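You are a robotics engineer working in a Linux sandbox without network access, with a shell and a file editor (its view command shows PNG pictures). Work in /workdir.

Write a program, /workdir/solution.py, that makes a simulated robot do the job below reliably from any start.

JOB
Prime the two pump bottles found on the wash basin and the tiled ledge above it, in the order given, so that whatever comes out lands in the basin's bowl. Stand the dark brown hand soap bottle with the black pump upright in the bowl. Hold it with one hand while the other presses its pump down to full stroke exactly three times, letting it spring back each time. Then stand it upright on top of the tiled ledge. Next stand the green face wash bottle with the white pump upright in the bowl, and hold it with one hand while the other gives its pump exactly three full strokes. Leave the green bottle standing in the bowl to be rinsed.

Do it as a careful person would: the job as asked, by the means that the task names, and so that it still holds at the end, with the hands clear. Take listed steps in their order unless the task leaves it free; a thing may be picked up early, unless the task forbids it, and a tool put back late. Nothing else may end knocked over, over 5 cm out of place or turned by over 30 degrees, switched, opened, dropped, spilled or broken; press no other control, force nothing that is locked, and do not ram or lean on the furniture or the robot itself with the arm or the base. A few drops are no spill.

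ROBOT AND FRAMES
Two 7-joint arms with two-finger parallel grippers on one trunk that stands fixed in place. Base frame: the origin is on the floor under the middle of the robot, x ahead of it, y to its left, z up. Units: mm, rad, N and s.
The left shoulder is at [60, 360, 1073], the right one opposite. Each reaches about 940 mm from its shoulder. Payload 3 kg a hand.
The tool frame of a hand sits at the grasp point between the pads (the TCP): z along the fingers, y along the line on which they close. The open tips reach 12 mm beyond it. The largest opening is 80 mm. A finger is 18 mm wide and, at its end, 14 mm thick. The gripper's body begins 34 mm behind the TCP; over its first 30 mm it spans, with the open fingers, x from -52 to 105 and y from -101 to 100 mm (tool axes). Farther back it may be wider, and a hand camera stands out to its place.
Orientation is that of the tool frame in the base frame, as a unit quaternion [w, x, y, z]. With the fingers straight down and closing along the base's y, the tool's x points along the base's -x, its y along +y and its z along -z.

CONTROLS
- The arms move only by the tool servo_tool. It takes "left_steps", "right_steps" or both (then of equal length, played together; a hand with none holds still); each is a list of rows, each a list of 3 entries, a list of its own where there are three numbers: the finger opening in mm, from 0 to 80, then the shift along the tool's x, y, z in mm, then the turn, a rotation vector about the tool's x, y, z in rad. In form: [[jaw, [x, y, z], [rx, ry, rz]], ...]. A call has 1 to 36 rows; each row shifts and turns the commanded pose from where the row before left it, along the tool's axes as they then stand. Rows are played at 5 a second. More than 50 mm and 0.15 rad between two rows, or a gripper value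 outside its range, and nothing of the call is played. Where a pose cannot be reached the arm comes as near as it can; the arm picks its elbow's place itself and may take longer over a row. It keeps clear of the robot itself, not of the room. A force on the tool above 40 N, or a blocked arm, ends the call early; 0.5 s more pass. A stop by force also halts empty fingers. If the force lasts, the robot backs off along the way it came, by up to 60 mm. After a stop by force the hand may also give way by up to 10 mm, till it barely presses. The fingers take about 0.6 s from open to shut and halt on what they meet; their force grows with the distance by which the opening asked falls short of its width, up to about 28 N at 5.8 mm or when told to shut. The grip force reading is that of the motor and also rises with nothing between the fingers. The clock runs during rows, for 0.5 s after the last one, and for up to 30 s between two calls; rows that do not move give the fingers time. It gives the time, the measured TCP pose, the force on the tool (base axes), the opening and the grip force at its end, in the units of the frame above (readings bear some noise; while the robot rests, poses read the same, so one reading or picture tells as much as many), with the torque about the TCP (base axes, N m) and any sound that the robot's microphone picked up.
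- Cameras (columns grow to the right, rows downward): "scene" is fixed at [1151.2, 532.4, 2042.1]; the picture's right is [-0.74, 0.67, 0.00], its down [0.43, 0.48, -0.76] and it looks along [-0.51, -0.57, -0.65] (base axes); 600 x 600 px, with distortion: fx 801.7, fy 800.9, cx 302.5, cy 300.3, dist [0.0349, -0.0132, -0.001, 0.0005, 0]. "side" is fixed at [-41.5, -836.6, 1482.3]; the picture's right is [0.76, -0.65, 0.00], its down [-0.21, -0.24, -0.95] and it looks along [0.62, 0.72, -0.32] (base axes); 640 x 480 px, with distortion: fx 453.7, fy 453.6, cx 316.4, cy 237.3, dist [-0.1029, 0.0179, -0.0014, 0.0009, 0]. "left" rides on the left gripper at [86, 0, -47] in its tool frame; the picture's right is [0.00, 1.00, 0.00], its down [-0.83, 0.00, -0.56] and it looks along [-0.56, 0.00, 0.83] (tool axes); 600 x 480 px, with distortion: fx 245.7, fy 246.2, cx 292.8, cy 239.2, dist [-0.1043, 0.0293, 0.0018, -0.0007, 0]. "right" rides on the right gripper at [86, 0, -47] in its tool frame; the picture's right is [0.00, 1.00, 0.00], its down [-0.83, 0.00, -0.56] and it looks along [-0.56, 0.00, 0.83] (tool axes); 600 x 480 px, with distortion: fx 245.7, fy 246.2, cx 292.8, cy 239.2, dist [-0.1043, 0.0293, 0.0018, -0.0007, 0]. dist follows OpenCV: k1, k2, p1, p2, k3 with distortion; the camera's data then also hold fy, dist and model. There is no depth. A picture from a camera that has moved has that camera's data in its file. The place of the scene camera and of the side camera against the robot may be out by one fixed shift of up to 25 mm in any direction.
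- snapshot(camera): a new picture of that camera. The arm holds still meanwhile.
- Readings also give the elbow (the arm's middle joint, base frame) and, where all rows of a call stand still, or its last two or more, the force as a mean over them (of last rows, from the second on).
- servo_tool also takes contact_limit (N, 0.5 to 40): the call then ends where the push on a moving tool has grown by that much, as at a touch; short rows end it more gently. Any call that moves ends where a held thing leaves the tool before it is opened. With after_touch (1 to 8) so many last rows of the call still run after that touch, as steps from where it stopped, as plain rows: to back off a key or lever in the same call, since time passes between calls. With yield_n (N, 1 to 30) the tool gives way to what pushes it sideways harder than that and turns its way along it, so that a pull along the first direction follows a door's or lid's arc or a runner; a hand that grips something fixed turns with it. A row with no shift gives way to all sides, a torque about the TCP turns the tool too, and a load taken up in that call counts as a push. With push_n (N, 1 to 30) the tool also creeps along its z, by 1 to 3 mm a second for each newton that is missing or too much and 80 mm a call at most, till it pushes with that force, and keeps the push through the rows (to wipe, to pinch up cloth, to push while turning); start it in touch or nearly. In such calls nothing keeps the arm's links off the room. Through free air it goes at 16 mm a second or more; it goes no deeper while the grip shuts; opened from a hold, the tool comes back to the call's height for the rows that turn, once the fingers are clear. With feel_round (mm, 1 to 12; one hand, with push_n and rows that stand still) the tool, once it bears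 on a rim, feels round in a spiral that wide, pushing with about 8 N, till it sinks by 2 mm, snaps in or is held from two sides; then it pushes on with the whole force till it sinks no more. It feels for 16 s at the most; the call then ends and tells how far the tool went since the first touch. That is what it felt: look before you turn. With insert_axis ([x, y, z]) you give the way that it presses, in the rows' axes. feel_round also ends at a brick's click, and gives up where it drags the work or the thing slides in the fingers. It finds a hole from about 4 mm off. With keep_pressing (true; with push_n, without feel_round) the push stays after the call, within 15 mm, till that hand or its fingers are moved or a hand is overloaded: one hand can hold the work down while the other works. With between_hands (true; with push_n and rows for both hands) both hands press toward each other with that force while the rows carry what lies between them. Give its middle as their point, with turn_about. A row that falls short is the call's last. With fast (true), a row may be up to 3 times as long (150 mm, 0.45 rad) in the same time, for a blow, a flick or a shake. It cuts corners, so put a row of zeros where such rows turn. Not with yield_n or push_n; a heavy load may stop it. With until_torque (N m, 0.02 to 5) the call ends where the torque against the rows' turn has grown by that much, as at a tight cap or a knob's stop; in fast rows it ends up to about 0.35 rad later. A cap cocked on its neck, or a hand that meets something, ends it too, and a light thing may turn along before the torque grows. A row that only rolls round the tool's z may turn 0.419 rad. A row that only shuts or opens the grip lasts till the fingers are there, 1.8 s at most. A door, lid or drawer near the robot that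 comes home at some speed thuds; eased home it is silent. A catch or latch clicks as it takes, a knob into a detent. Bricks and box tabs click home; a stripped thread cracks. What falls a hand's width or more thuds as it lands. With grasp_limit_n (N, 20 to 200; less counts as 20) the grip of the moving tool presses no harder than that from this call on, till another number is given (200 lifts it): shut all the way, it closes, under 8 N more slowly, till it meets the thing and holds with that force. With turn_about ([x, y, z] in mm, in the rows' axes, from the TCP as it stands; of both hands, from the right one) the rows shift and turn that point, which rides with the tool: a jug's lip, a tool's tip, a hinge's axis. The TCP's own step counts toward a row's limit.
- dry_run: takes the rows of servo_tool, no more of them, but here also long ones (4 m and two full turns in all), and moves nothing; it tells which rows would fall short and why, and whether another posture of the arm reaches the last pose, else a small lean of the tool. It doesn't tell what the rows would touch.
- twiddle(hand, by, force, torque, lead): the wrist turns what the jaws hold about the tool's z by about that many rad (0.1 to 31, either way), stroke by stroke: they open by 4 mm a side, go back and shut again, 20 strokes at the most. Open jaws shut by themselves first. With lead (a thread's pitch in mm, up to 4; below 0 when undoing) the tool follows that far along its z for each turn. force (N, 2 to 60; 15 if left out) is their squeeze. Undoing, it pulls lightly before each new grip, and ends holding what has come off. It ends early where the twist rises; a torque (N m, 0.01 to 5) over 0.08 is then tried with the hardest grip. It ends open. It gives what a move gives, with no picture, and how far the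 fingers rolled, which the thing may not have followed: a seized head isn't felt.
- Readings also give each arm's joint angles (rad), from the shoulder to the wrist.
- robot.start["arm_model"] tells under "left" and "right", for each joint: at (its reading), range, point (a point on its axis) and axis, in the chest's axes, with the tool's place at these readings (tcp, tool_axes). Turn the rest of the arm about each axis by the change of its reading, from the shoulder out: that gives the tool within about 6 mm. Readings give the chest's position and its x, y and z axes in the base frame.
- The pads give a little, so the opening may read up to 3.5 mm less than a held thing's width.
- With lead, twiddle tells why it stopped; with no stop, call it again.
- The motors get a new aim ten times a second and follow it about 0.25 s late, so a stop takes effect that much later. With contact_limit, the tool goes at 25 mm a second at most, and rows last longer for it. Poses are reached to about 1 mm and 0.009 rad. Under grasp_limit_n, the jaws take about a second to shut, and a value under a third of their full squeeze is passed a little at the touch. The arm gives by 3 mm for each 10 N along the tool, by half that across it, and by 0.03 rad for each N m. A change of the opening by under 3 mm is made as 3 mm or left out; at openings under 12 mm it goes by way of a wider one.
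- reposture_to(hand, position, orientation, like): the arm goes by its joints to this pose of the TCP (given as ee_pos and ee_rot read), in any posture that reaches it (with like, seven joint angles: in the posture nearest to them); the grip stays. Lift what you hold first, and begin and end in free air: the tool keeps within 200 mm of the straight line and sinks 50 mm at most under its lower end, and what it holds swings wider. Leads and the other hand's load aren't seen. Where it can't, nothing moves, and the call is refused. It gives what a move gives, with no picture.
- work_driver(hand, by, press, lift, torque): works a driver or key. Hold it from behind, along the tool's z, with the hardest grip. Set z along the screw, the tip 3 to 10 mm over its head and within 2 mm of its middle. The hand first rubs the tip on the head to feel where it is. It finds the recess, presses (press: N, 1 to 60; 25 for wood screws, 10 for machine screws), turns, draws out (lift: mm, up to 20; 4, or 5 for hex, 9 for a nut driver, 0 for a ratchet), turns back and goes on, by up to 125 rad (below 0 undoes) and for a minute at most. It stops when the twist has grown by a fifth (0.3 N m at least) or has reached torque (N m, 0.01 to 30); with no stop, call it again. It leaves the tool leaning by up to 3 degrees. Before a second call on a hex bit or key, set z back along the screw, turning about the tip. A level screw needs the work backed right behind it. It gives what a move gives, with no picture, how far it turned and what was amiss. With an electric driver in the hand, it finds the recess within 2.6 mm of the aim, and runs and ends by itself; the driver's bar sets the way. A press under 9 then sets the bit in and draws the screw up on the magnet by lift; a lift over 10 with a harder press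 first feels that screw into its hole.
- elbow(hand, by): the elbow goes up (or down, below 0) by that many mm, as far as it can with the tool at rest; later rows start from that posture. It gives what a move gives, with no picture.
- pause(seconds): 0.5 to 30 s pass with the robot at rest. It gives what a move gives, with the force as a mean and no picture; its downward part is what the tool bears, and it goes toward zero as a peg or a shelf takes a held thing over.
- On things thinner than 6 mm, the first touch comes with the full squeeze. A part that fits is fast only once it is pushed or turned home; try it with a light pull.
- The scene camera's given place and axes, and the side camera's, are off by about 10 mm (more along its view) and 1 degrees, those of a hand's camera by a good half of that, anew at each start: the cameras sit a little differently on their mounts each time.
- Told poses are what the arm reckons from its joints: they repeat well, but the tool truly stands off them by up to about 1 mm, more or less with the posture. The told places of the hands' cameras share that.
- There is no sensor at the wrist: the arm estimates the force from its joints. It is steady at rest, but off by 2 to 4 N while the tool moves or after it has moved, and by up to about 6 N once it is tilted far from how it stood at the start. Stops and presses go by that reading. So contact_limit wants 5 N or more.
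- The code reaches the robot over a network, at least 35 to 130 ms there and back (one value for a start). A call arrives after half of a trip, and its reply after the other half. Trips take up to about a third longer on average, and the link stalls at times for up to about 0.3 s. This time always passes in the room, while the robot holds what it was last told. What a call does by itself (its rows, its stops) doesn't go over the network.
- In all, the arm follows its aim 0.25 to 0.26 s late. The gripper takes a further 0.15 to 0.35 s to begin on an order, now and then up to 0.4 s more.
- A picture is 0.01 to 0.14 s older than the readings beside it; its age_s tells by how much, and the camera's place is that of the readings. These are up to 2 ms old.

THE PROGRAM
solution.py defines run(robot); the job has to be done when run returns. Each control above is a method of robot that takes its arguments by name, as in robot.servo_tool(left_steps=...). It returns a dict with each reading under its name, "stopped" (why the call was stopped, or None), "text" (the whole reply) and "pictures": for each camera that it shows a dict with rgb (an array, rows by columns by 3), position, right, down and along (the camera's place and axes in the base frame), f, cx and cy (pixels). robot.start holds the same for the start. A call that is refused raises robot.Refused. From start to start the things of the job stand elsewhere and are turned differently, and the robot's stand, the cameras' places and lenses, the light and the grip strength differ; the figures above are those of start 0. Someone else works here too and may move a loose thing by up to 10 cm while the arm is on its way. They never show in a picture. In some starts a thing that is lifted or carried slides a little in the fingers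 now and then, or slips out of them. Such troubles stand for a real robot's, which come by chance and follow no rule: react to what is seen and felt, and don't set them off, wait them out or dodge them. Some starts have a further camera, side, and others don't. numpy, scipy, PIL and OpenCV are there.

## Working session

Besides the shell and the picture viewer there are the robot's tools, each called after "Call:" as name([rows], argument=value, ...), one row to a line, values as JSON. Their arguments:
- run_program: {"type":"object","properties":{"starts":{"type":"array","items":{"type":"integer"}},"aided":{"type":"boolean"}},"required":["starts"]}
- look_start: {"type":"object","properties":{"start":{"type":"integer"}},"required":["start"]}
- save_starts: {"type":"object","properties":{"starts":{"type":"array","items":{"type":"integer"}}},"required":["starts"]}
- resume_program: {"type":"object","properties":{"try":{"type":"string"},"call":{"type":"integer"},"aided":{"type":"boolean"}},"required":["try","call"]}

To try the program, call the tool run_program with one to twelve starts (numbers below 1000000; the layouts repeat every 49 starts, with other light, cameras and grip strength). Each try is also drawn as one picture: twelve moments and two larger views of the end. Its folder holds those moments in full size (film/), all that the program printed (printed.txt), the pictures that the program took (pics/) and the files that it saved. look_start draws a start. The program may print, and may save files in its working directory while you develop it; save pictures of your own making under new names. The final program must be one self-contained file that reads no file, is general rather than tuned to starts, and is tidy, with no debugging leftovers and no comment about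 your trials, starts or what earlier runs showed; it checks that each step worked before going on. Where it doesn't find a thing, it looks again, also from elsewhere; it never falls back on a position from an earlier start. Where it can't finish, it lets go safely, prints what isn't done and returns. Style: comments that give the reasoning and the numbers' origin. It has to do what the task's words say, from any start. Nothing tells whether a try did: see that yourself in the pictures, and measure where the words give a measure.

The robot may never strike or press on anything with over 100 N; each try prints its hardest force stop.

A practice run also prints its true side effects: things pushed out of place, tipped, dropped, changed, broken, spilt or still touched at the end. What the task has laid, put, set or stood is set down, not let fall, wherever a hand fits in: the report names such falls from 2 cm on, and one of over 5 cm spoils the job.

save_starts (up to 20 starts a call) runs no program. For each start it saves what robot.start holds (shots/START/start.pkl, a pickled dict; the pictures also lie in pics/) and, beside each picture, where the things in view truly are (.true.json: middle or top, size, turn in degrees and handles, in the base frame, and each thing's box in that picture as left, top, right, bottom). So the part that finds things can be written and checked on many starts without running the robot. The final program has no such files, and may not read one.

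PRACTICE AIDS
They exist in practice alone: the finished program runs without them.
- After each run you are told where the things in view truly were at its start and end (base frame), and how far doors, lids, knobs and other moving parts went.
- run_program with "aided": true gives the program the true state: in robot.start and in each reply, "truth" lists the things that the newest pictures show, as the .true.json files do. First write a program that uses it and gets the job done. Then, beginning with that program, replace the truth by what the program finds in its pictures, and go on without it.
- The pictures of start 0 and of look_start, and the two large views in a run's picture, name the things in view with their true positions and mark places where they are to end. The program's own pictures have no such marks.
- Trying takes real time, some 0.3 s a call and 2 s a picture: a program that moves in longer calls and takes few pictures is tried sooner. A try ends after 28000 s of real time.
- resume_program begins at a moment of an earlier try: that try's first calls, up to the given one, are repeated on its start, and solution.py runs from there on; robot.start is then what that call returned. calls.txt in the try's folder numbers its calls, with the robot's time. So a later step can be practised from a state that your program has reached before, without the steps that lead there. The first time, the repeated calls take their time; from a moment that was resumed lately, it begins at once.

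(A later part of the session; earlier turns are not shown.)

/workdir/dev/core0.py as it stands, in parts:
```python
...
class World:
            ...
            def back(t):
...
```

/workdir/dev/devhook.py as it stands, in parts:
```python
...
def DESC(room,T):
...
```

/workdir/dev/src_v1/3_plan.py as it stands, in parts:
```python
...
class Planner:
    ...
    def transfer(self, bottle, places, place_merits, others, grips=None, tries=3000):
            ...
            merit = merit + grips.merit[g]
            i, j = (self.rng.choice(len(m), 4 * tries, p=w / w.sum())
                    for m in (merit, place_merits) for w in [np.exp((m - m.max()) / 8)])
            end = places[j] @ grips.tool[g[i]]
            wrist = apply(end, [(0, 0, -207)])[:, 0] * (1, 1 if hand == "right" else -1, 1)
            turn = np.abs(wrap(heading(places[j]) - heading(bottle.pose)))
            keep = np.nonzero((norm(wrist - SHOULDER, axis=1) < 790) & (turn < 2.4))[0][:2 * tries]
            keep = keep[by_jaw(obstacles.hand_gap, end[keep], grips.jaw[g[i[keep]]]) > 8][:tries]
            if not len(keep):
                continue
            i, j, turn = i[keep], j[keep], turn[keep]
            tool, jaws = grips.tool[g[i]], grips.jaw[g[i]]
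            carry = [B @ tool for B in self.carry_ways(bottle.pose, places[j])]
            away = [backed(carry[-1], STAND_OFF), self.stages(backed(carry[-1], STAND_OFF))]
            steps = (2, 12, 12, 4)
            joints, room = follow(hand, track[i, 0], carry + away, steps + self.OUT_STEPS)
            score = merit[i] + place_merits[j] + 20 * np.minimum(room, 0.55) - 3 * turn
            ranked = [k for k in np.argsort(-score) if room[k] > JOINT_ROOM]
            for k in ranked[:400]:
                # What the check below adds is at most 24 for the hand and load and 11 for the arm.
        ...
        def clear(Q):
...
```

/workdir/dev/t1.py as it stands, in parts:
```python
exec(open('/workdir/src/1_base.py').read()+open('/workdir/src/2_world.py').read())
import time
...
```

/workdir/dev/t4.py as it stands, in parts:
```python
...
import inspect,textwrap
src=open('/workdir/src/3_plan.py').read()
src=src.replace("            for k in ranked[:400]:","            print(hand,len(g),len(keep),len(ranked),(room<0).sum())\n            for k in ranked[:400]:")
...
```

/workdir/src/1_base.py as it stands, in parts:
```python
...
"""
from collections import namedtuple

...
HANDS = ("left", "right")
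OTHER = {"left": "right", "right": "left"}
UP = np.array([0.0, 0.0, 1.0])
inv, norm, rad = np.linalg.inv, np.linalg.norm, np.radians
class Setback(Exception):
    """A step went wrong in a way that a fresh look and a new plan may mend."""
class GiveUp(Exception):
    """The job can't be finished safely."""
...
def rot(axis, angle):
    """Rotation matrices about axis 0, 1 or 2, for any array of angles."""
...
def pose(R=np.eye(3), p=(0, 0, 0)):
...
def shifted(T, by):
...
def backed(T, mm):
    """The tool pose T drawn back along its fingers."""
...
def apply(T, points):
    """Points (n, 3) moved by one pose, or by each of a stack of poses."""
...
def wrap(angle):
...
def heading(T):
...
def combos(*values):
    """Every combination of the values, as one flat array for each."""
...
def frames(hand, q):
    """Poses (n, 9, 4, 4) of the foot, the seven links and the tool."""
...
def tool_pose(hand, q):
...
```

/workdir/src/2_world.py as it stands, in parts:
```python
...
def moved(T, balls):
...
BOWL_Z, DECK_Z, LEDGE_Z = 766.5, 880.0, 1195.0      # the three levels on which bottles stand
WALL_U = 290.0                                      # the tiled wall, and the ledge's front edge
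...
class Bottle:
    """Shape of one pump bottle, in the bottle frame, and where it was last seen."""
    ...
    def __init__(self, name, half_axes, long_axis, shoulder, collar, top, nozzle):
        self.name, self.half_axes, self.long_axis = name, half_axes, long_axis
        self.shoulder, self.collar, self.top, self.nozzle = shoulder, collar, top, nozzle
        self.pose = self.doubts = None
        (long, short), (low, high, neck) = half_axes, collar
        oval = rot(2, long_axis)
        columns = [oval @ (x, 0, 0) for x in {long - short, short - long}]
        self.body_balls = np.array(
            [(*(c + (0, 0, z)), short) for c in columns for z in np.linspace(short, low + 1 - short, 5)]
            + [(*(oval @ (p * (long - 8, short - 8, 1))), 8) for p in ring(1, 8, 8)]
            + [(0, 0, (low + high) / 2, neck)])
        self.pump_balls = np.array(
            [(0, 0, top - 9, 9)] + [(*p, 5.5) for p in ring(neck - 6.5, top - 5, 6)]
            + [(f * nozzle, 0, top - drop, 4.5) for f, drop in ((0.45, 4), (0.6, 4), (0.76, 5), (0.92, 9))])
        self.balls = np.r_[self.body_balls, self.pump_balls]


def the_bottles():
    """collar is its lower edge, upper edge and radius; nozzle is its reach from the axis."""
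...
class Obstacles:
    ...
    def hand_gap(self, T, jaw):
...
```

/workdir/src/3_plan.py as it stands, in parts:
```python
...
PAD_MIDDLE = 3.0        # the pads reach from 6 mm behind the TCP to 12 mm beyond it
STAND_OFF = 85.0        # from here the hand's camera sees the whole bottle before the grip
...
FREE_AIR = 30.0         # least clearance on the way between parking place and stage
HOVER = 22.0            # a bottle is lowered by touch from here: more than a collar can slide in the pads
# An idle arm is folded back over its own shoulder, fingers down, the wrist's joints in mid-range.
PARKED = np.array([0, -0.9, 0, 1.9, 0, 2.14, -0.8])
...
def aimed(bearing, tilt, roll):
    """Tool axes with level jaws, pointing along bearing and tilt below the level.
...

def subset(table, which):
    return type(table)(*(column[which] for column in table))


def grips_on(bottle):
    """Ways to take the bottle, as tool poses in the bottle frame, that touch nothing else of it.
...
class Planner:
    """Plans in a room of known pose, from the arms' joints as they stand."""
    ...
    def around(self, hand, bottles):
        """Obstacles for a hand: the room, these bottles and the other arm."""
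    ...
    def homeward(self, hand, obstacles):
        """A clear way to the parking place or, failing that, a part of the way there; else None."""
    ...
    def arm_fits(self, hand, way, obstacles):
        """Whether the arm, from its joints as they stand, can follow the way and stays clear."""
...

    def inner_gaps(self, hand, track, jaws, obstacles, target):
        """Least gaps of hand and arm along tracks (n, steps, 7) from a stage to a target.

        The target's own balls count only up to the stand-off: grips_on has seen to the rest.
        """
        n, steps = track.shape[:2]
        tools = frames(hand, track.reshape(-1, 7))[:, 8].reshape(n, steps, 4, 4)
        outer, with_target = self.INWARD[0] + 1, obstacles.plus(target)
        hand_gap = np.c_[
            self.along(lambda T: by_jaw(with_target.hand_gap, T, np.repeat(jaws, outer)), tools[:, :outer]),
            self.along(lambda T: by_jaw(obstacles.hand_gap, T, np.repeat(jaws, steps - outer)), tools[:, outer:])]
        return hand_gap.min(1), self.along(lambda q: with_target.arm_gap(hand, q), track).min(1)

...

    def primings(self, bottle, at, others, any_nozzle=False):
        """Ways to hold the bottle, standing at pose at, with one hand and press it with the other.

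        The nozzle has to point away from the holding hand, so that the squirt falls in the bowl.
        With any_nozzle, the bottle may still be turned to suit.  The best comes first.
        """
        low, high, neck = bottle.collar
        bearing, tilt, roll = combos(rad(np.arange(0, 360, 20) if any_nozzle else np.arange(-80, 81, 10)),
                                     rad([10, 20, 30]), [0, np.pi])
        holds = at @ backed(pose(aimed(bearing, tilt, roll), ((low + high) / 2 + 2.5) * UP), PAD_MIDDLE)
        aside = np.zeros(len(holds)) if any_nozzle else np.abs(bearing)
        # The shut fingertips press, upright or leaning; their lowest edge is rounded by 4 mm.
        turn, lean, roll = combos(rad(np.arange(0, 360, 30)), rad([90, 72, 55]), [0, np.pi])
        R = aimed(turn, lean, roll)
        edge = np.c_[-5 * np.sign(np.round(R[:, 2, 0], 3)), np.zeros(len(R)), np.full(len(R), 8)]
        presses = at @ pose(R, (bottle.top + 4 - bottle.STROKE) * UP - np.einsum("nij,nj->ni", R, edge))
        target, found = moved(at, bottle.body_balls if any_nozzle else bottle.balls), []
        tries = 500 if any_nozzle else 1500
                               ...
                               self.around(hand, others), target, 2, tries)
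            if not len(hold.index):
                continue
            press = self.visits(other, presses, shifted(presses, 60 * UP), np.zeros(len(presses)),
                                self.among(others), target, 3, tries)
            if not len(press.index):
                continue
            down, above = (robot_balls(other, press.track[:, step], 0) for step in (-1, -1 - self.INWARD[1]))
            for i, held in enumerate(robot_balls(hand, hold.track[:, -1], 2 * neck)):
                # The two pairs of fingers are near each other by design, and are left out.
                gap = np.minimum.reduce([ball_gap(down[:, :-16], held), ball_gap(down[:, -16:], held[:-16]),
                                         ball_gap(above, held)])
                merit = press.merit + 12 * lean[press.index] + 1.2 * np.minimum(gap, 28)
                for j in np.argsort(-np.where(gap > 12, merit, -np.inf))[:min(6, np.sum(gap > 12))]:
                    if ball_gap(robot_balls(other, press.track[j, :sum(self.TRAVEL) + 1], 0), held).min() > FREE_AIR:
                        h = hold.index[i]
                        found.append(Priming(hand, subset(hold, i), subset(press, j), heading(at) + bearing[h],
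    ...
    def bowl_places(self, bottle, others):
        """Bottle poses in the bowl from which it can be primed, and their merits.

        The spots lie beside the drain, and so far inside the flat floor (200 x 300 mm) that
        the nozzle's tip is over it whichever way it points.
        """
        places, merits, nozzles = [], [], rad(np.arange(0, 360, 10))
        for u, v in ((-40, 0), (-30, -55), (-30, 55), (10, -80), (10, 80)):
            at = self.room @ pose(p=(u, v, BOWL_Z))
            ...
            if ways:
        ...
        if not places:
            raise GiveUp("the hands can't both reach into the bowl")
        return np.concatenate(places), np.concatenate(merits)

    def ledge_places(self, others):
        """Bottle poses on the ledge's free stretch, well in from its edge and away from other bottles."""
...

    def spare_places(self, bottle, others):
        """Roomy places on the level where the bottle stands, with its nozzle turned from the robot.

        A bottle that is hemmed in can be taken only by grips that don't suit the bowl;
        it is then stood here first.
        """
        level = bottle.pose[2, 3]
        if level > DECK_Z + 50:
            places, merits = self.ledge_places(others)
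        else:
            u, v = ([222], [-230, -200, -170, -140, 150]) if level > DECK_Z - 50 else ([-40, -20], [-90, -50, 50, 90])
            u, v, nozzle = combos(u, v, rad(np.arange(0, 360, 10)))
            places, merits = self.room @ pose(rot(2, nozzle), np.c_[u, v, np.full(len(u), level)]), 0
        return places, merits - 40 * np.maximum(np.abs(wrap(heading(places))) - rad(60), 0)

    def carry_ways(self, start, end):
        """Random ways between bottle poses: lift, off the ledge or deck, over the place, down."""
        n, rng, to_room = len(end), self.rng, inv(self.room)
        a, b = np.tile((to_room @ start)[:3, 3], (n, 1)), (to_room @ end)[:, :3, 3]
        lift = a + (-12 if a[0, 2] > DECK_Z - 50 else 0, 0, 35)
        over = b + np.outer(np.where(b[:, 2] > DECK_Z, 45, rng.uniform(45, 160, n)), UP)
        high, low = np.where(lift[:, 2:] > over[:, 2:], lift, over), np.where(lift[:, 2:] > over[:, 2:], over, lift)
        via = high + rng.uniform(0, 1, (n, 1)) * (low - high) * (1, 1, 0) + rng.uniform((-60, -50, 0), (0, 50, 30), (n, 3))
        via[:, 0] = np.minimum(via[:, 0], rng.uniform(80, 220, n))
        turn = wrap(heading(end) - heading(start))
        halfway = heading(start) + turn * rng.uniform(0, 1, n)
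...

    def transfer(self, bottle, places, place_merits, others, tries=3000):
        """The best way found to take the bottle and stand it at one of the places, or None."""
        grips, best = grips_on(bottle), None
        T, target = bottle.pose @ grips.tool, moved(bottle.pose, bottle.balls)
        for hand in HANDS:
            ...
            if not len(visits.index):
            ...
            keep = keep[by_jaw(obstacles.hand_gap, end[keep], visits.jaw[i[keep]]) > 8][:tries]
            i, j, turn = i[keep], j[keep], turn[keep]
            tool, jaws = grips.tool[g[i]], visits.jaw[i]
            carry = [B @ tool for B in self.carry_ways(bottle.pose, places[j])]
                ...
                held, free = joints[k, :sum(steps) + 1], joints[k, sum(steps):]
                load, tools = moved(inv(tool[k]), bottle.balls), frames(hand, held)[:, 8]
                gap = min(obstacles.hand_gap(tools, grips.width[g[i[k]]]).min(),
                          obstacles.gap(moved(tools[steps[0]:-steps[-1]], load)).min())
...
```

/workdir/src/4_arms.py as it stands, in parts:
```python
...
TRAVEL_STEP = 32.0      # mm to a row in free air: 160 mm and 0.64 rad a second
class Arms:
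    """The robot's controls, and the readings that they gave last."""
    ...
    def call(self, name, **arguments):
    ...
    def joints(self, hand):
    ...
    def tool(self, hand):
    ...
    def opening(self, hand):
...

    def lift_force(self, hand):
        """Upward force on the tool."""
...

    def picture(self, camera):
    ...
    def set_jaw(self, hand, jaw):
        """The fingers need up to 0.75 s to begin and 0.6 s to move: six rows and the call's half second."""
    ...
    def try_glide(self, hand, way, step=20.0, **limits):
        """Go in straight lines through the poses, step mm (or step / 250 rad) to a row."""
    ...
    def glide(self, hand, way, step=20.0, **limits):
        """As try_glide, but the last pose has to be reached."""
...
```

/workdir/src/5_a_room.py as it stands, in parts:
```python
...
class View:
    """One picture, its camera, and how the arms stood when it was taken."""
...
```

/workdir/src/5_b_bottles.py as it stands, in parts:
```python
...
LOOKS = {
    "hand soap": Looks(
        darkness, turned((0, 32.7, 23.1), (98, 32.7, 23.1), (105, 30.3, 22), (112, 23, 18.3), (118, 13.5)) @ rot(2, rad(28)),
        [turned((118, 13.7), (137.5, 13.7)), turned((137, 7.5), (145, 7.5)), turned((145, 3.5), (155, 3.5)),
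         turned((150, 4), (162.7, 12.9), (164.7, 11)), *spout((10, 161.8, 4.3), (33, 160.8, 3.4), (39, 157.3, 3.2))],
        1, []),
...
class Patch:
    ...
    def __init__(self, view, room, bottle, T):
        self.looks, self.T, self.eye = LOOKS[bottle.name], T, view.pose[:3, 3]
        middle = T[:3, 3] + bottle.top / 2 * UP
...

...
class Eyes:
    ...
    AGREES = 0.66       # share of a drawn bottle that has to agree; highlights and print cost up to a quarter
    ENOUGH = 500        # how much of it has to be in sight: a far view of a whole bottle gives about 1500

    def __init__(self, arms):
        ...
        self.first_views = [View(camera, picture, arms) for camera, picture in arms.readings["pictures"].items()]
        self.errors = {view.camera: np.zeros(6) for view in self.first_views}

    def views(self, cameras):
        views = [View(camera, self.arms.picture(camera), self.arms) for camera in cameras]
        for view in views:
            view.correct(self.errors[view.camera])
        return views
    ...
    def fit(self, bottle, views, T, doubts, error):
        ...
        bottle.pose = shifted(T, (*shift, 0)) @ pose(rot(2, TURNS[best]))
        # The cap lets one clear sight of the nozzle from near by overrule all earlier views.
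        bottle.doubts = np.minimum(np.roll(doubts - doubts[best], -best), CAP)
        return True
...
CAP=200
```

```bash
cd /workdir && export OMP_NUM_THREADS=1 && cp -r src dev/src_v2 && python3 - <<'E'
p='src/5_b_bottles.py';s=open(p).read()
s=s.replace("-best), CAP)","-best), 200)").replace("\nCAP=200\n","\n")
s=s.replace("self.looks, self.T, self.eye = LOOKS[bottle.name], T, view.pose[:3, 3]","self.looks, self.T, self.camera, self.eye = LOOKS[bottle.name], T, view.camera, view.pose[:3, 3]")
s=s.replace("        # The cap lets","        bottle.seen_by = [patch.camera for patch in agreeing]\n        # The cap lets")
s=s.replace("""        self.errors = {view.camera: np.zeros(6) for view in self.first_views}

    def views(self, cameras):
        views = [View(camera, self.arms.picture(camera), self.arms) for camera in cameras]
""","""        self.errors = {view.camera: np.zeros(6) for view in self.first_views}

    def views(self, *cameras):
        \"\"\"New views from these cameras, or from all.\"\"\"
        views = [View(camera, self.arms.picture(camera), self.arms) for camera in cameras or self.errors]
""")
s=s.replace("ENOUGH = 500        # how much of it has to be in sight: a far view of a whole bottle gives about 1500","ENOUGH = 500        # how much of it has to be in sight: the farthest view of a whole bottle gives about 1200")
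open(p,'w').write(s)

p='src/2_world.py';s=open(p).read()
s=s.replace("        self.pose = self.doubts = None\n","        self.pose, self.doubts, self.seen_by = None, None, []\n")
open(p,'w').write(s)

p='src/3_plan.py';s=open(p).read()
s=s.replace("HOVER = 22.0            # a bottle is lowered by touch from here: more than a collar can slide in the pads\n",
"SLIDE = 20.0            # a collar that slides out of the pads goes this far till the pump's head catches\nLIFT = 40.0             # a bottle is lifted this high first, and lowered by touch from this height\n")
s=s.replace('''def subset(table''','''def collar_grips(bottle, bearing, tilt, roll):
    """Tool poses, in the bottle frame, with the pads just above the collar's middle and clear of the shoulder."""
    low, high, _ = bottle.collar
    return backed(pose(aimed(bearing, tilt, roll), ((low + high) / 2 + 2.5) * UP), PAD_MIDDLE)


def subset(table''')
s=s.replace('''        low, high, neck = bottle.collar
        bearing, tilt, roll = combos(rad(np.arange(0, 360, 20) if''','''        bearing, tilt, roll = combos(rad(np.arange(0, 360, 20) if''')
s=s.replace("holds = at @ backed(pose(aimed(bearing, tilt, roll), ((low + high) / 2 + 2.5) * UP), PAD_MIDDLE)","holds = at @ collar_grips(bottle, bearing, tilt, roll)")
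s=s.replace("hold.track[:, -1], 2 * neck)","hold.track[:, -1], 2 * bottle.collar[2])")
s=s.replace('''    def inner_gaps(''','''    def grip_fits(self, hand, T, jaw, bottles):
        """Whether the open hand stays clear on the last of its way in to the pose T."""
        return self.around(hand, bottles).hand_gap(np.array([backed(T, mm) for mm in (0, 12, 24, 36)]), jaw).min() > 0

    def inner_gaps(''')
s=s.replace('''    def primings(''','''    def lookout(self, hand):
        """A way to some pose in front of the ledge from which the hand's camera overlooks the basin, or None.

        It keeps off the whole ledge and deck, since a bottle may stand anywhere there.
        """
        u, v, z = np.c_[combos([385], np.arange(-480, 400, 70), [1270]), combos([230], np.arange(-280, 281, 70), [960])]
        anywhere = moved(self.room, np.c_[u, v, z, np.full(len(u), 115)])
        v, bearing, tilt = self.rng.uniform((-200, -0.5, 0.1), (200, 0.5, 0.8), (30, 3)).T
        T = self.room @ pose(aimed(bearing, tilt, np.pi), np.outer(v, (0, 1, 0)) + (60, 0, 1330))
        visits = self.visits(hand, T, T, np.full(len(T), 80), self.around(hand, []), anywhere, 1)
        return subset(visits, 0) if len(visits.index) else None

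    def primings(''')
a=s.index('    def spare_places(');b=s.index('    def carry_ways(')
s=s[:a]+'''    def spare_places(self, bottle, others):
        """Bottle poses on the level where it stands, from which it can be taken with slanting fingers.

        Only such a grip reaches down into the bowl.  A bottle that is hemmed in, or whose nozzle is
        in the way of that, is first stood here; if the whole turn can't be had, a part of it helps.
        """
        level, nozzles = bottle.pose[2, 3], rad(np.arange(0, 360, 10))
        spots = (combos([345], [-240, -120, 0, 120, 240]) if level > DECK_Z + 50 else
                 combos([215], [-230, -190, -150, 150]) if level > DECK_Z - 50 else combos([-30], [-80, 0, 80]))
        bearing, tilt, roll = combos(nozzles, rad([20, 30]), [0, np.pi])
        places, merits = [], []
        for u, v in zip(*spots):
            at = pose(p=apply(self.room, (u, v, level)))
            T, merit = at @ collar_grips(bottle, bearing, tilt, roll), np.full(len(nozzles), -100.0)
            for hand in HANDS:
                visits = self.visits(hand, T, backed(T, STAND_OFF), np.full(len(T), 58), self.around(hand, others),
                                     moved(at, bottle.body_balls), 1, 500)
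                # The fingers pass a nozzle that is up to 90 degrees off their own direction.
                beyond = np.maximum(np.abs(wrap(nozzles[:, None] - bearing[visits.index])) - rad(90), 0)
                merit = np.maximum(merit, (visits.merit / 2 - 12 * (beyond > 0) - 30 * beyond).max(1, initial=-100))
            places.append(pose(rot(2, nozzles), at[:3, 3]))
            merits.append(merit)
        return np.concatenate(places), np.concatenate(merits)

'''+s[b:]
s=s.replace('''        a, b = np.tile((to_room @ start)[:3, 3], (n, 1)), (to_room @ end)[:, :3, 3]
        lift = a + (-12 if a[0, 2] > DECK_Z - 50 else 0, 0, 35)
        over = b + np.outer(np.where(b[:, 2] > DECK_Z, 45, rng.uniform(45, 160, n)), UP)
''','''        (u, v, z), b = (to_room @ start)[:3, 3], (to_room @ end)[:, :3, 3]
        # The lift leans away from the wall, but only towards the middle of the deck or ledge.
        lift = np.tile((u - np.clip(u - (360 if z > DECK_Z + 50 else 225), 0, 12), v, z + LIFT), (n, 1))
        over = b + np.outer(LIFT + np.where(b[:, 2] > DECK_Z + 50, 5, rng.uniform(5, 120, n)), UP)
''')
s=s.replace('''                load, tools = moved(inv(tool[k]), bottle.balls), frames(hand, held)[:, 8]
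''','''                load = moved(inv(tool[k]), np.r_[bottle.balls, bottle.body_balls - (0, 0, SLIDE, 0)])
                tools = frames(hand, held)[:, 8]
''')
s=s.replace('''            i, j, turn = i[keep], j[keep], turn[keep]
''','''            if not len(keep):
                continue
            i, j, turn = i[keep], j[keep], turn[keep]
''')
s=s.replace("        grips, best = grips_on(bottle), None\n","        grips, best, place_merits = grips_on(bottle), None, place_merits - place_merits.max()\n")
s=s.replace('raise GiveUp("the hands can\'t both reach into the bowl")','raise Setback("no way was found for both hands into the bowl")')
open(p,'w').write(s)

p='src/4_arms.py';s=open(p).read()
s=s.replace('''    def lift_force(''','''    def holds(self, hand):
        return self.jaw[hand] == 0 and self.opening(hand) > 3

    def lift_force(''')
open(p,'w').write(s)
E
cat > src/6_job.py <<'E'

# ------------------------------------------------------------------ the job

class Job:
    """Works in rounds: park the arms, see where the bottles stand, make the next move or the strokes."""

    STROKES = 3
    ROUNDS = 20         # five do the job; the rest are for setbacks
    FULL_PUSH = 30.0    # N; a pump takes 25 N at most, and the arm stops itself at 40 N
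    GIVE = 0.3          # mm by which the arm gives for each N along the tool

    def __init__(self, robot):
        self.arms = Arms(robot)
        self.eyes = Eyes(self.arms)
        self.bottles = the_bottles()
        self.plan, self.rng = None, np.random.default_rng(0)
        self.way_out = {hand: [] for hand in HANDS}     # poses that lead back to free air
        self.strokes = {bottle: 0 for bottle in self.bottles}
        self.unseen = list(self.bottles)

    def others(self, bottle):
        return [other for other in self.bottles if other is not bottle]

    # Going there and back.

    def travel(self, hand, way, obstacles, then=()):
        """Go through free air, checking after every two legs that the rest, and what follows then, still fits."""
        for i in range(0, len(way), 2):
            self.arms.glide(hand, way[i:i + 2], step=TRAVEL_STEP)
            rest = way[i + 2:] + list(then)
            if rest and not self.plan.arm_fits(hand, rest, obstacles):
                raise Setback(f"the {hand} arm strays from the posture that was foreseen")

    def go_to_stage(self, hand, visit, bottles, then=()):
        self.arms.jaw[hand] = float(visit.jaw)
        self.travel(hand, list(visit.way[:-2]), self.plan.around(hand, bottles), [*visit.way[-2:], *then])
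        print('  stage', hand, 'off %.2f' % np.abs(self.arms.joints(hand) - visit.track[sum(Planner.TRAVEL)]).max(), 'merit %.0f' % visit.merit)  # DEV

    def park(self, hand):
        way, self.way_out[hand] = self.way_out[hand], []
        if way:
            self.arms.glide(hand, way)
        self.arms.jaw[hand] = 80.0
        obstacles = self.plan.around(hand, self.bottles)
        for _ in range(4):
            if np.abs(self.arms.joints(hand) - PARKED).max() < 0.35:
                return
            way = self.plan.homeward(hand, obstacles)
            if way is None: print('  no way home', hand, self.arms.joints(hand))  # DEV
            if way is not None:
                self.travel(hand, way, obstacles)
        if norm(self.arms.tool(hand)[:3, 3] - tool_pose(hand, PARKED)[:3, 3]) > 50:
            raise Setback(f"the {hand} arm finds no way back")

    def park_both(self):
        """An arm that can't get out yet may be able to once the other has."""
        try:
            self.park("left")
        finally:
            self.park("right")

    # Looking.

    def learn_room(self, views):
        """Fit the room to the views and, if that works, look for the bottles in them afresh."""
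        if not self.eyes.find_room(views):
            return False
        self.plan = Planner(self.eyes.room, self.arms.joints, self.rng)
        for bottle in self.bottles:
            bottle.pose = None
            self.eyes.find(bottle, views[:len(self.eyes.first_views)])
        return True

    def look_around(self):
        """The first pictures are good enough to park by; those from the parking places make the fit exact."""
        views = self.eyes.first_views
        if self.learn_room(views):
            self.park_both()
        else:
            # The arms start in free air, and the parking places lie over the robot itself.
            for hand in HANDS:
                self.arms.glide(hand, [shifted(self.arms.tool(hand), 80 * UP), tool_pose(hand, PARKED)])
        if not self.learn_room(views + self.eyes.views()) and self.plan is None:
            raise GiveUp("the wash basin wasn't found")

    def survey(self):
        """Find the bottles with the arms parked, and any that is missing from other places as well."""
        views = self.eyes.views()
        self.unseen = [bottle for bottle in self.bottles if not self.eyes.find(bottle, views)]
        for hand in 2 * HANDS:
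            lookout = self.unseen and self.plan.lookout(hand)
            if lookout:
                self.go_to_stage(hand, lookout, [])
                near = self.eyes.views(hand)
                self.unseen = [bottle for bottle in self.unseen
                               if not (self.eyes.find(bottle, near + views) or self.eyes.find(bottle, near))]
                self.park(hand)

    # Taking hold and carrying.

    def take_hold(self, hand, visit, bottle, width, then=()):
        """Bring the open hand round the bottle, looking on the way, and shut it.  Returns the aim's correction."""
        arms, eyes, planned, target = self.arms, self.eyes, bottle.pose, visit.way[-1]
        gone = Setback(f"the {bottle.name} bottle doesn't stand as it seemed to")
        self.go_to_stage(hand, visit, self.others(bottle), then)
        if eyes.follow(bottle, eyes.views(hand, *sorted(set(bottle.seen_by) - set(HANDS)))) is False:
            raise gone
        self.way_out[hand] = [visit.way[-3]]
        # At the second stop the fingertips are level with the near side of the collar.
        for short in (STAND_OFF, 28):
            arms.glide(hand, [backed(target, short)])
            seen = eyes.follow(bottle, eyes.views(hand))
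            self.way_out[hand] = [backed(target, STAND_OFF), visit.way[-3]]
            shift = bottle.pose[:3, 3] - planned[:3, 3]
            target = shifted(visit.way[-1], shift)
            if not (seen and norm(shift) < 12 and abs(wrap(heading(bottle.pose) - heading(planned))) < rad(17)
                    and self.plan.grip_fits(hand, target, visit.jaw, self.bottles)):
                raise gone
        arms.glide(hand, [target], step=8)
        arms.set_jaw(hand, 0)
        print('  grip', hand, visit.jaw, arms.opening(hand), arms.readings[hand + '_grasp_force'], arms.readings[hand + '_wrist_force'], shift)  # DEV
        if not width - 4 < arms.opening(hand) < width + 4:
            arms.set_jaw(hand, visit.jaw)
            raise Setback(f"the fingers missed the {bottle.name} bottle")
        return shift

    def set_down(self, hand, end, jaw):
        """Lower the bottle till it stands and let go, leaving the open hand at the pose end.

        A bottle that has slid stands sooner.  Since the force is only an estimate, a touch
        that comes early has to come twice at the same height.
        """
        arms, height = self.arms, np.inf
        arms.glide(hand, [shifted(end, LIFT * UP)], step=8)
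        for _ in range(6):
            touched = arms.try_glide(hand, [shifted(end, -8 * UP)], step=2.5, contact_limit=6)
            last, height = height, arms.tool(hand)[2, 3] - end[2, 3]
            print('  down', touched and touched[:20], '%.1f' % height, arms.opening(hand))  # DEV
            if not (touched and arms.holds(hand)):
                break
            if height < 4 or abs(last - height) < 1.5:
                arms.set_jaw(hand, jaw)
                if height > 4:
                    arms.try_glide(hand, [end], step=4, contact_limit=6)
                return
        raise Setback("the bottle wasn't felt to stand")

    def put_back(self, hand, way, start, jaw):
        """After a mishap, stand the bottle where it came from or, failing that, on what is straight below."""
        arms = self.arms
        try:
            if arms.holds(hand):
                arms.glide(hand, way, step=12)
                return self.set_down(hand, start, jaw)
        except Setback:
            if arms.holds(hand):
                arms.try_glide(hand, [shifted(arms.tool(hand), (BOWL_Z - LEDGE_Z - 100) * UP)], step=4, contact_limit=6)
                arms.set_jaw(hand, 80)
        # The bottle is loose somewhere under the fingers, so they leave it upward.
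        above = shifted(arms.tool(hand), 20 * UP)
        self.way_out[hand] = [above, backed(above, STAND_OFF)]

    def move(self, bottle, transfer):
        arms, hand, jaw = self.arms, transfer.hand, transfer.visit.jaw
        shift = self.take_hold(hand, transfer.visit, bottle, transfer.width, transfer.carry + transfer.away)
        start, grip, (lift, via, over, end) = arms.tool(hand), arms.opening(hand), transfer.carry
        way_back = [shifted(lift, shift)]
        try:
            arms.glide(hand, way_back, step=8)
            print('  lifted', arms.opening(hand))  # DEV
            # The pump's head is 3 mm slimmer than the collar, and a shoulder tapers.
            if abs(arms.opening(hand) - grip) > 2:
                raise Setback(f"the {bottle.name} bottle slid in the fingers")
            for T in (via, over):
                arms.glide(hand, [T], step=16)
                way_back.insert(0, T)
            self.set_down(hand, end, jaw)
        except Setback:
            self.put_back(hand, way_back, start, jaw)
            raise
        place = end @ inv(transfer.tool)
        bottle.pose = pose(rot(2, heading(end @ inv(start) @ bottle.pose)), place[:3, 3])
        self.way_out[hand] = transfer.away[1:]
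        arms.glide(hand, transfer.away[:1], step=12)
        if not self.eyes.follow(bottle, self.eyes.views(hand)):
            raise Setback(f"the {bottle.name} bottle doesn't stand where it was put")

    def bring(self, bottle, places, merits):
        """Stand the bottle at one of the places or, failing that, where it is easier to take."""
        others = self.others(bottle)
        transfer = self.plan.transfer(bottle, places, merits, others)
        if transfer is None:
            print('  SPARE')  # DEV
            transfer = self.plan.transfer(bottle, *self.plan.spare_places(bottle, others), others)
        if transfer is None:
            raise Setback(f"no way was found to take the {bottle.name} bottle")
        print('-- move', bottle.name, transfer.hand, 'm%.0f' % transfer.merit, DESC(self.plan.room, transfer.visit.way[-1]), DESC(self.plan.room, transfer.carry[-1]), self.arms.readings['t'])  # DEV
        self.move(bottle, transfer)

    # Pumping.

    def stroke(self, hand, bottom):
        """Press the pump to its stop, which the tool should meet at the pose bottom, and let it spring back.

        The stop is reached when the tool sinks no more though it is told to, or pushes harder than
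        any pump resists.  The steps are small enough to stay under the arm's force limit.
        """
        arms, free, full = self.arms, self.arms.lift_force(hand), False
        try:
            # The pump's spring takes some 15 N, for which the arm gives by about 5 mm.
            overloaded = arms.try_glide(hand, [shifted(bottom, -5 * UP)], step=3)
            height = arms.tool(hand)[2, 3] - bottom[2, 3]
            while not (full or overloaded) and height > -5:
                step = np.clip(self.GIVE * (self.FULL_PUSH + 2 - (arms.lift_force(hand) - free)), 1, 2.5)
                overloaded = arms.try_glide(hand, [shifted(arms.tool(hand), -step * UP)], step=2)
                last, height = height, arms.tool(hand)[2, 3] - bottom[2, 3]
                push = arms.lift_force(hand) - free
                print('    push %.1f %.1f' % (push, height), overloaded or '', end='')  # DEV
                full = push > self.FULL_PUSH or (push > 15 and last - height < step / 6)
            print()  # DEV
        finally:
            arms.try_glide(hand, [shifted(bottom, (Bottle.STROKE + 8 + self.GIVE * self.FULL_PUSH) * UP)], step=4)
            arms.call("pause", seconds=1)
        return bool(full or overloaded) and abs(height) < 5

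    def prime(self, bottle, priming):
        arms, holder, presser = self.arms, priming.hand, OTHER[priming.hand]
        print('-- prime', holder, 'm%.0f' % priming.merit, DESC(self.plan.room, priming.hold.way[-1]), DESC(self.plan.room, priming.press.way[-1]), self.arms.readings['t'])  # DEV
        shift = self.take_hold(holder, priming.hold, bottle, 2 * bottle.collar[2])
        try:
            stage, above, bottom = priming.press.way[-3:]
            bottom = shifted(bottom, shift)
            self.go_to_stage(presser, priming.press, self.others(bottle))
            self.way_out[presser] = [above, stage]
            arms.glide(presser, [above])
            arms.glide(presser, [shifted(bottom, (Bottle.STROKE + 8) * UP)], step=8)
            while not self.primed(bottle):
                if not arms.holds(holder):
                    raise Setback(f"the {bottle.name} bottle is no longer held")
                if not self.stroke(presser, bottom):
                    raise Setback("the pump wasn't felt to reach its stop")
                self.strokes[bottle] += 1
        finally:
            try:
                self.park(presser)
            finally:
                arms.set_jaw(holder, priming.hold.jaw)

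    # The steps.

    def where(self, bottle):
        """The bottle's place in the room frame; nan if it has never been seen."""
        return np.full(3, np.nan) if bottle.pose is None else apply(inv(self.plan.room), bottle.pose[:3, 3])

    def primed(self, bottle):
        return self.strokes[bottle] == self.STROKES

    def in_bowl(self, bottle):
        return abs(self.where(bottle)[2] - BOWL_Z) < 10

    def on_ledge(self, bottle):
        u, _, z = self.where(bottle)
        return abs(z - LEDGE_Z) < 10 and u > WALL_U + bottle.half_axes[0]

    def to_bowl(self, bottle):
        self.bring(bottle, *self.plan.bowl_places(bottle, self.others(bottle)))

    def to_ledge(self, bottle):
        self.bring(bottle, *self.plan.ledge_places(self.others(bottle)))

    def to_primed(self, bottle):
        """Prime the bottle if it stands with its nozzle over the bowl's floor, within both hands' reach."""
        u, v, _ = self.where(bottle)
        ready = self.in_bowl(bottle) and abs(u) < 65 and abs(v) < 115
        primings = self.plan.primings(bottle, bottle.pose, self.others(bottle)) if ready else []
        if primings:
            self.prime(bottle, primings[0])
        else:
            self.to_bowl(bottle)

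    def undone(self):
        """What is still to do, in its order: the bottle, the move that gets on with it, and its name."""
        soap, wash = self.bottles
        steps = [(soap, self.primed, self.to_primed, "prime the hand soap in the bowl"),
                 (soap, self.on_ledge, self.to_ledge, "stand the hand soap on the ledge"),
                 (wash, self.primed, self.to_primed, "prime the face wash in the bowl"),
                 (wash, self.in_bowl, self.to_bowl, "leave the face wash standing in the bowl")]
        return [(bottle, move, name) for bottle, done, move, name in steps if not done(bottle)]

    def do(self):
        for _ in range(self.ROUNDS):
            try:
                if self.plan is None:
                    self.look_around()
                self.park_both()
                self.survey()
                if not self.undone():
                    return
                bottle, move, _ = self.undone()[0]
                if bottle in self.unseen:
                    raise GiveUp(f"the {bottle.name} bottle isn't seen standing anywhere")
                move(bottle)
            except Setback as setback:
                print(f"Setback: {setback}")
        raise GiveUp("there were too many setbacks")


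def run(robot):
    job = Job(robot)
    try:
        job.do()
    except GiveUp as reason:
        # Every move ends with open fingers, whatever befalls it, so only the arms are left to clear.
        print(f"Giving up: {reason}.")
        if job.plan is not None:
            with suppress(Setback):
                job.park_both()
    for _, _, name in job.undone():
        print(f"Not done: {name}.")
    for bottle in job.unseen:
        print(f"The {bottle.name} bottle wasn't seen standing at the end.")
E
sed -i 's/^from collections import namedtuple/from collections import namedtuple\nfrom contextlib import suppress/' src/1_base.py
cat > dev/stub.py <<'E'

class Eyes:
    def __init__(self, arms):
        self.arms=arms;self.th={};self.room=None
        self.first_views=self.read()
    def read(self):
        for t in self.arms.readings.get('truth',[]): self.th[t['name']]=t
        return [0]
    def views(self,*cams):
        for c in cams or ['scene']: self.arms.picture(c)
        return self.read()
    def find_room(self,views):
        b=self.th['wash basin bowl'];self.room=pose(rot(2,rad(b['yaw']-180)),b['top'][:2]+[0]);return True
    def true(self,bottle):
        t=self.th[bottle.name+' bottle'];a=-152 if bottle.name=='hand soap' else -90
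        return pose(rot(2,rad(t['yaw']+a)),t['centre'][:2]+[t['foot_top_z'][0]]) if t['tilt']<20 else None
    def follow(self,bottle,views):
        T=self.true(bottle)
        if T is None or bottle.pose is None or norm((T-bottle.pose)[:3,3])>25: return False
        bottle.pose=T;return True
    def find(self,bottle,views):
        T=self.true(bottle)
        if T is None or getattr(self.arms.robot,'blind',lambda:False)(): return False
        bottle.pose=T;return True
E
(python3 dev/fake.py 5 0 1 2 3 > view/o1.txt 2>&1 &); python3 dev/fake.py -v 54; python3 dev/fake.py 6 7 8 9; cat view/o1.txt
```

```text
  SPARE
-- move hand soap left m73 (207,-172,1012 b10 t-0 top) (212,-150,1012 b5 t-0 top) 19.4
  stage left off 0.16 merit 53
  grip left 58.0 26.6 30 [-0.9  0.5 -0.4] [0. 0. 0.]
  lifted 26.6
  down the force on the too 0.2 26.6
  SPARE
-- move hand soap right m78 (212,-149,1012 b-15 t-0 top) (213,152,1012 b-35 t-0 top) 72.4
  stage right off 0.02 merit 52
  grip right 58.0 26.6 30 [-0.2 -0.2 -1.1] [0. 0. 0.]
  lifted 26.6
  down the force on the too 0.2 26.6
-- move hand soap left m88 (213,147,1014 b45 t30 top) (-39,-2,900 b125 t30 top) 117.0
  stage left off 0.04 merit 50
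  grip left 58.0 26.6 30 [-0.3 -0.5  0.2] [0. 0. 0.]
  lifted 26.6
  down the force on the too -0.1 26.6
-- prime right m144 (-38,2,900 b-125 t20 und) (-40,-0,937 b45 t55 top) 160.2
  stage right off 0.00 merit 60
  grip right 58 26.6 30 [ 0.1 -0.1  1.3] [0. 0. 0.]
  stage left off 0.04 merit 60
    push 22.2 -1.0     push 31.9 -0.7 
    push 22.5 -0.3 
    push 22.8 -0.6 
-- move hand soap right m121 (-41,2,900 b-65 t30 top) (358,22,1328 b-40 t30 top) 236.1
  stage right off 0.03 merit 60
  grip right 58.0 26.6 30 [ 1.1  0.1 -0.5] [0. 0. 0.]
  lifted 26.6
  down the force on the too 0.0 26.6
-- move face wash right m118 (325,-227,1321 b-19 t20 top) (-39,3,892 b-115 t20 top) 278.9
  stage right off 0.01 merit 60
  grip right 58.0 29.0 30 [0.1 0.2 0.2] [0. 0. 0.]
  lifted 29.0
  down the force on the too -0.1 29.0
-- prime right m146 (-39,2,892 b-125 t20 und) (-40,-0,929 b55 t55 top) 322.7
  stage right off 0.02 merit 60
  grip right 58 29.0 30 [ 1.4 -0.6 -0.1] [0. 0. 0.]
  stage left off 0.02 merit 60
    push 23.3 -0.8 
    push 23.5 -0.9     push 29.8 -0.6 
    push 23.8 -0.6 
54 OK t392 cpu94 calls158 gap (4.9, 30)  off 0 []
6 OK t304 cpu49 calls122 gap (6.9, 79) 119 143 121 93 133 off 0.11 []
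7 OK t302 cpu45 calls122 gap (4.7, 69) 111 141 115 106 140 off 0.17 []
8 OK t302 cpu48 calls122 gap (5.7, 12) 114 144 119 111 140 off 0.11 []
9 OK t295 cpu37 calls121 gap (3.7, 11) 96 138 106 106 134 off 0.10 []
5 OK t428 cpu112 calls176 gap (3.9, 30) 68 59 89 84 136 121 121 141 off 0.11 ['SPARE', 'SPARE', 'SPARE']
0 OK t335 cpu74 calls139 gap (7.7, 136) 120 143 121 106 107 134 off 0.06 []
1 OK t286 cpu42 calls122 gap (8.9, 30) 113 136 120 102 135 off 0.07 []
```

```bash
cd /workdir && ls && cat build.py && wc -l src/*.py
```

```text
build.py
dev
kin.py
mont.py
ortho.py
pics
runs
shots
solution.py
src
start0
summ.py
truth.py
view
"""python3 build.py final|dev|stub"""
import sys,glob,re
mode=sys.argv[1];parts=sorted(glob.glob('/workdir/src/[1-9]_*.py'))
if mode=='stub': parts=[p for p in parts if '/5_' not in p];parts.insert(-1,'/workdir/dev/stub.py')
text='\n'.join(open(p).read().rstrip('\n')+'\n' for p in parts)
if mode=='final': text=''.join(l for l in text.splitlines(True) if '# DEV' not in l)
else: text+=open('/workdir/dev/devhook.py').read()
text=re.sub(r'\n{2,}(# -{10})',r'\n\n\n\1',text)
compile(text,'solution.py','exec');open('/workdir/solution.py','w').write(text);print(mode,text.count('\n'),'lines')
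  232 src/1_base.py
  170 src/2_world.py
  368 src/3_plan.py
   69 src/4_arms.py
  156 src/5_a_room.py
  223 src/5_b_bottles.py
  321 src/6_job.py
 1539 total
```

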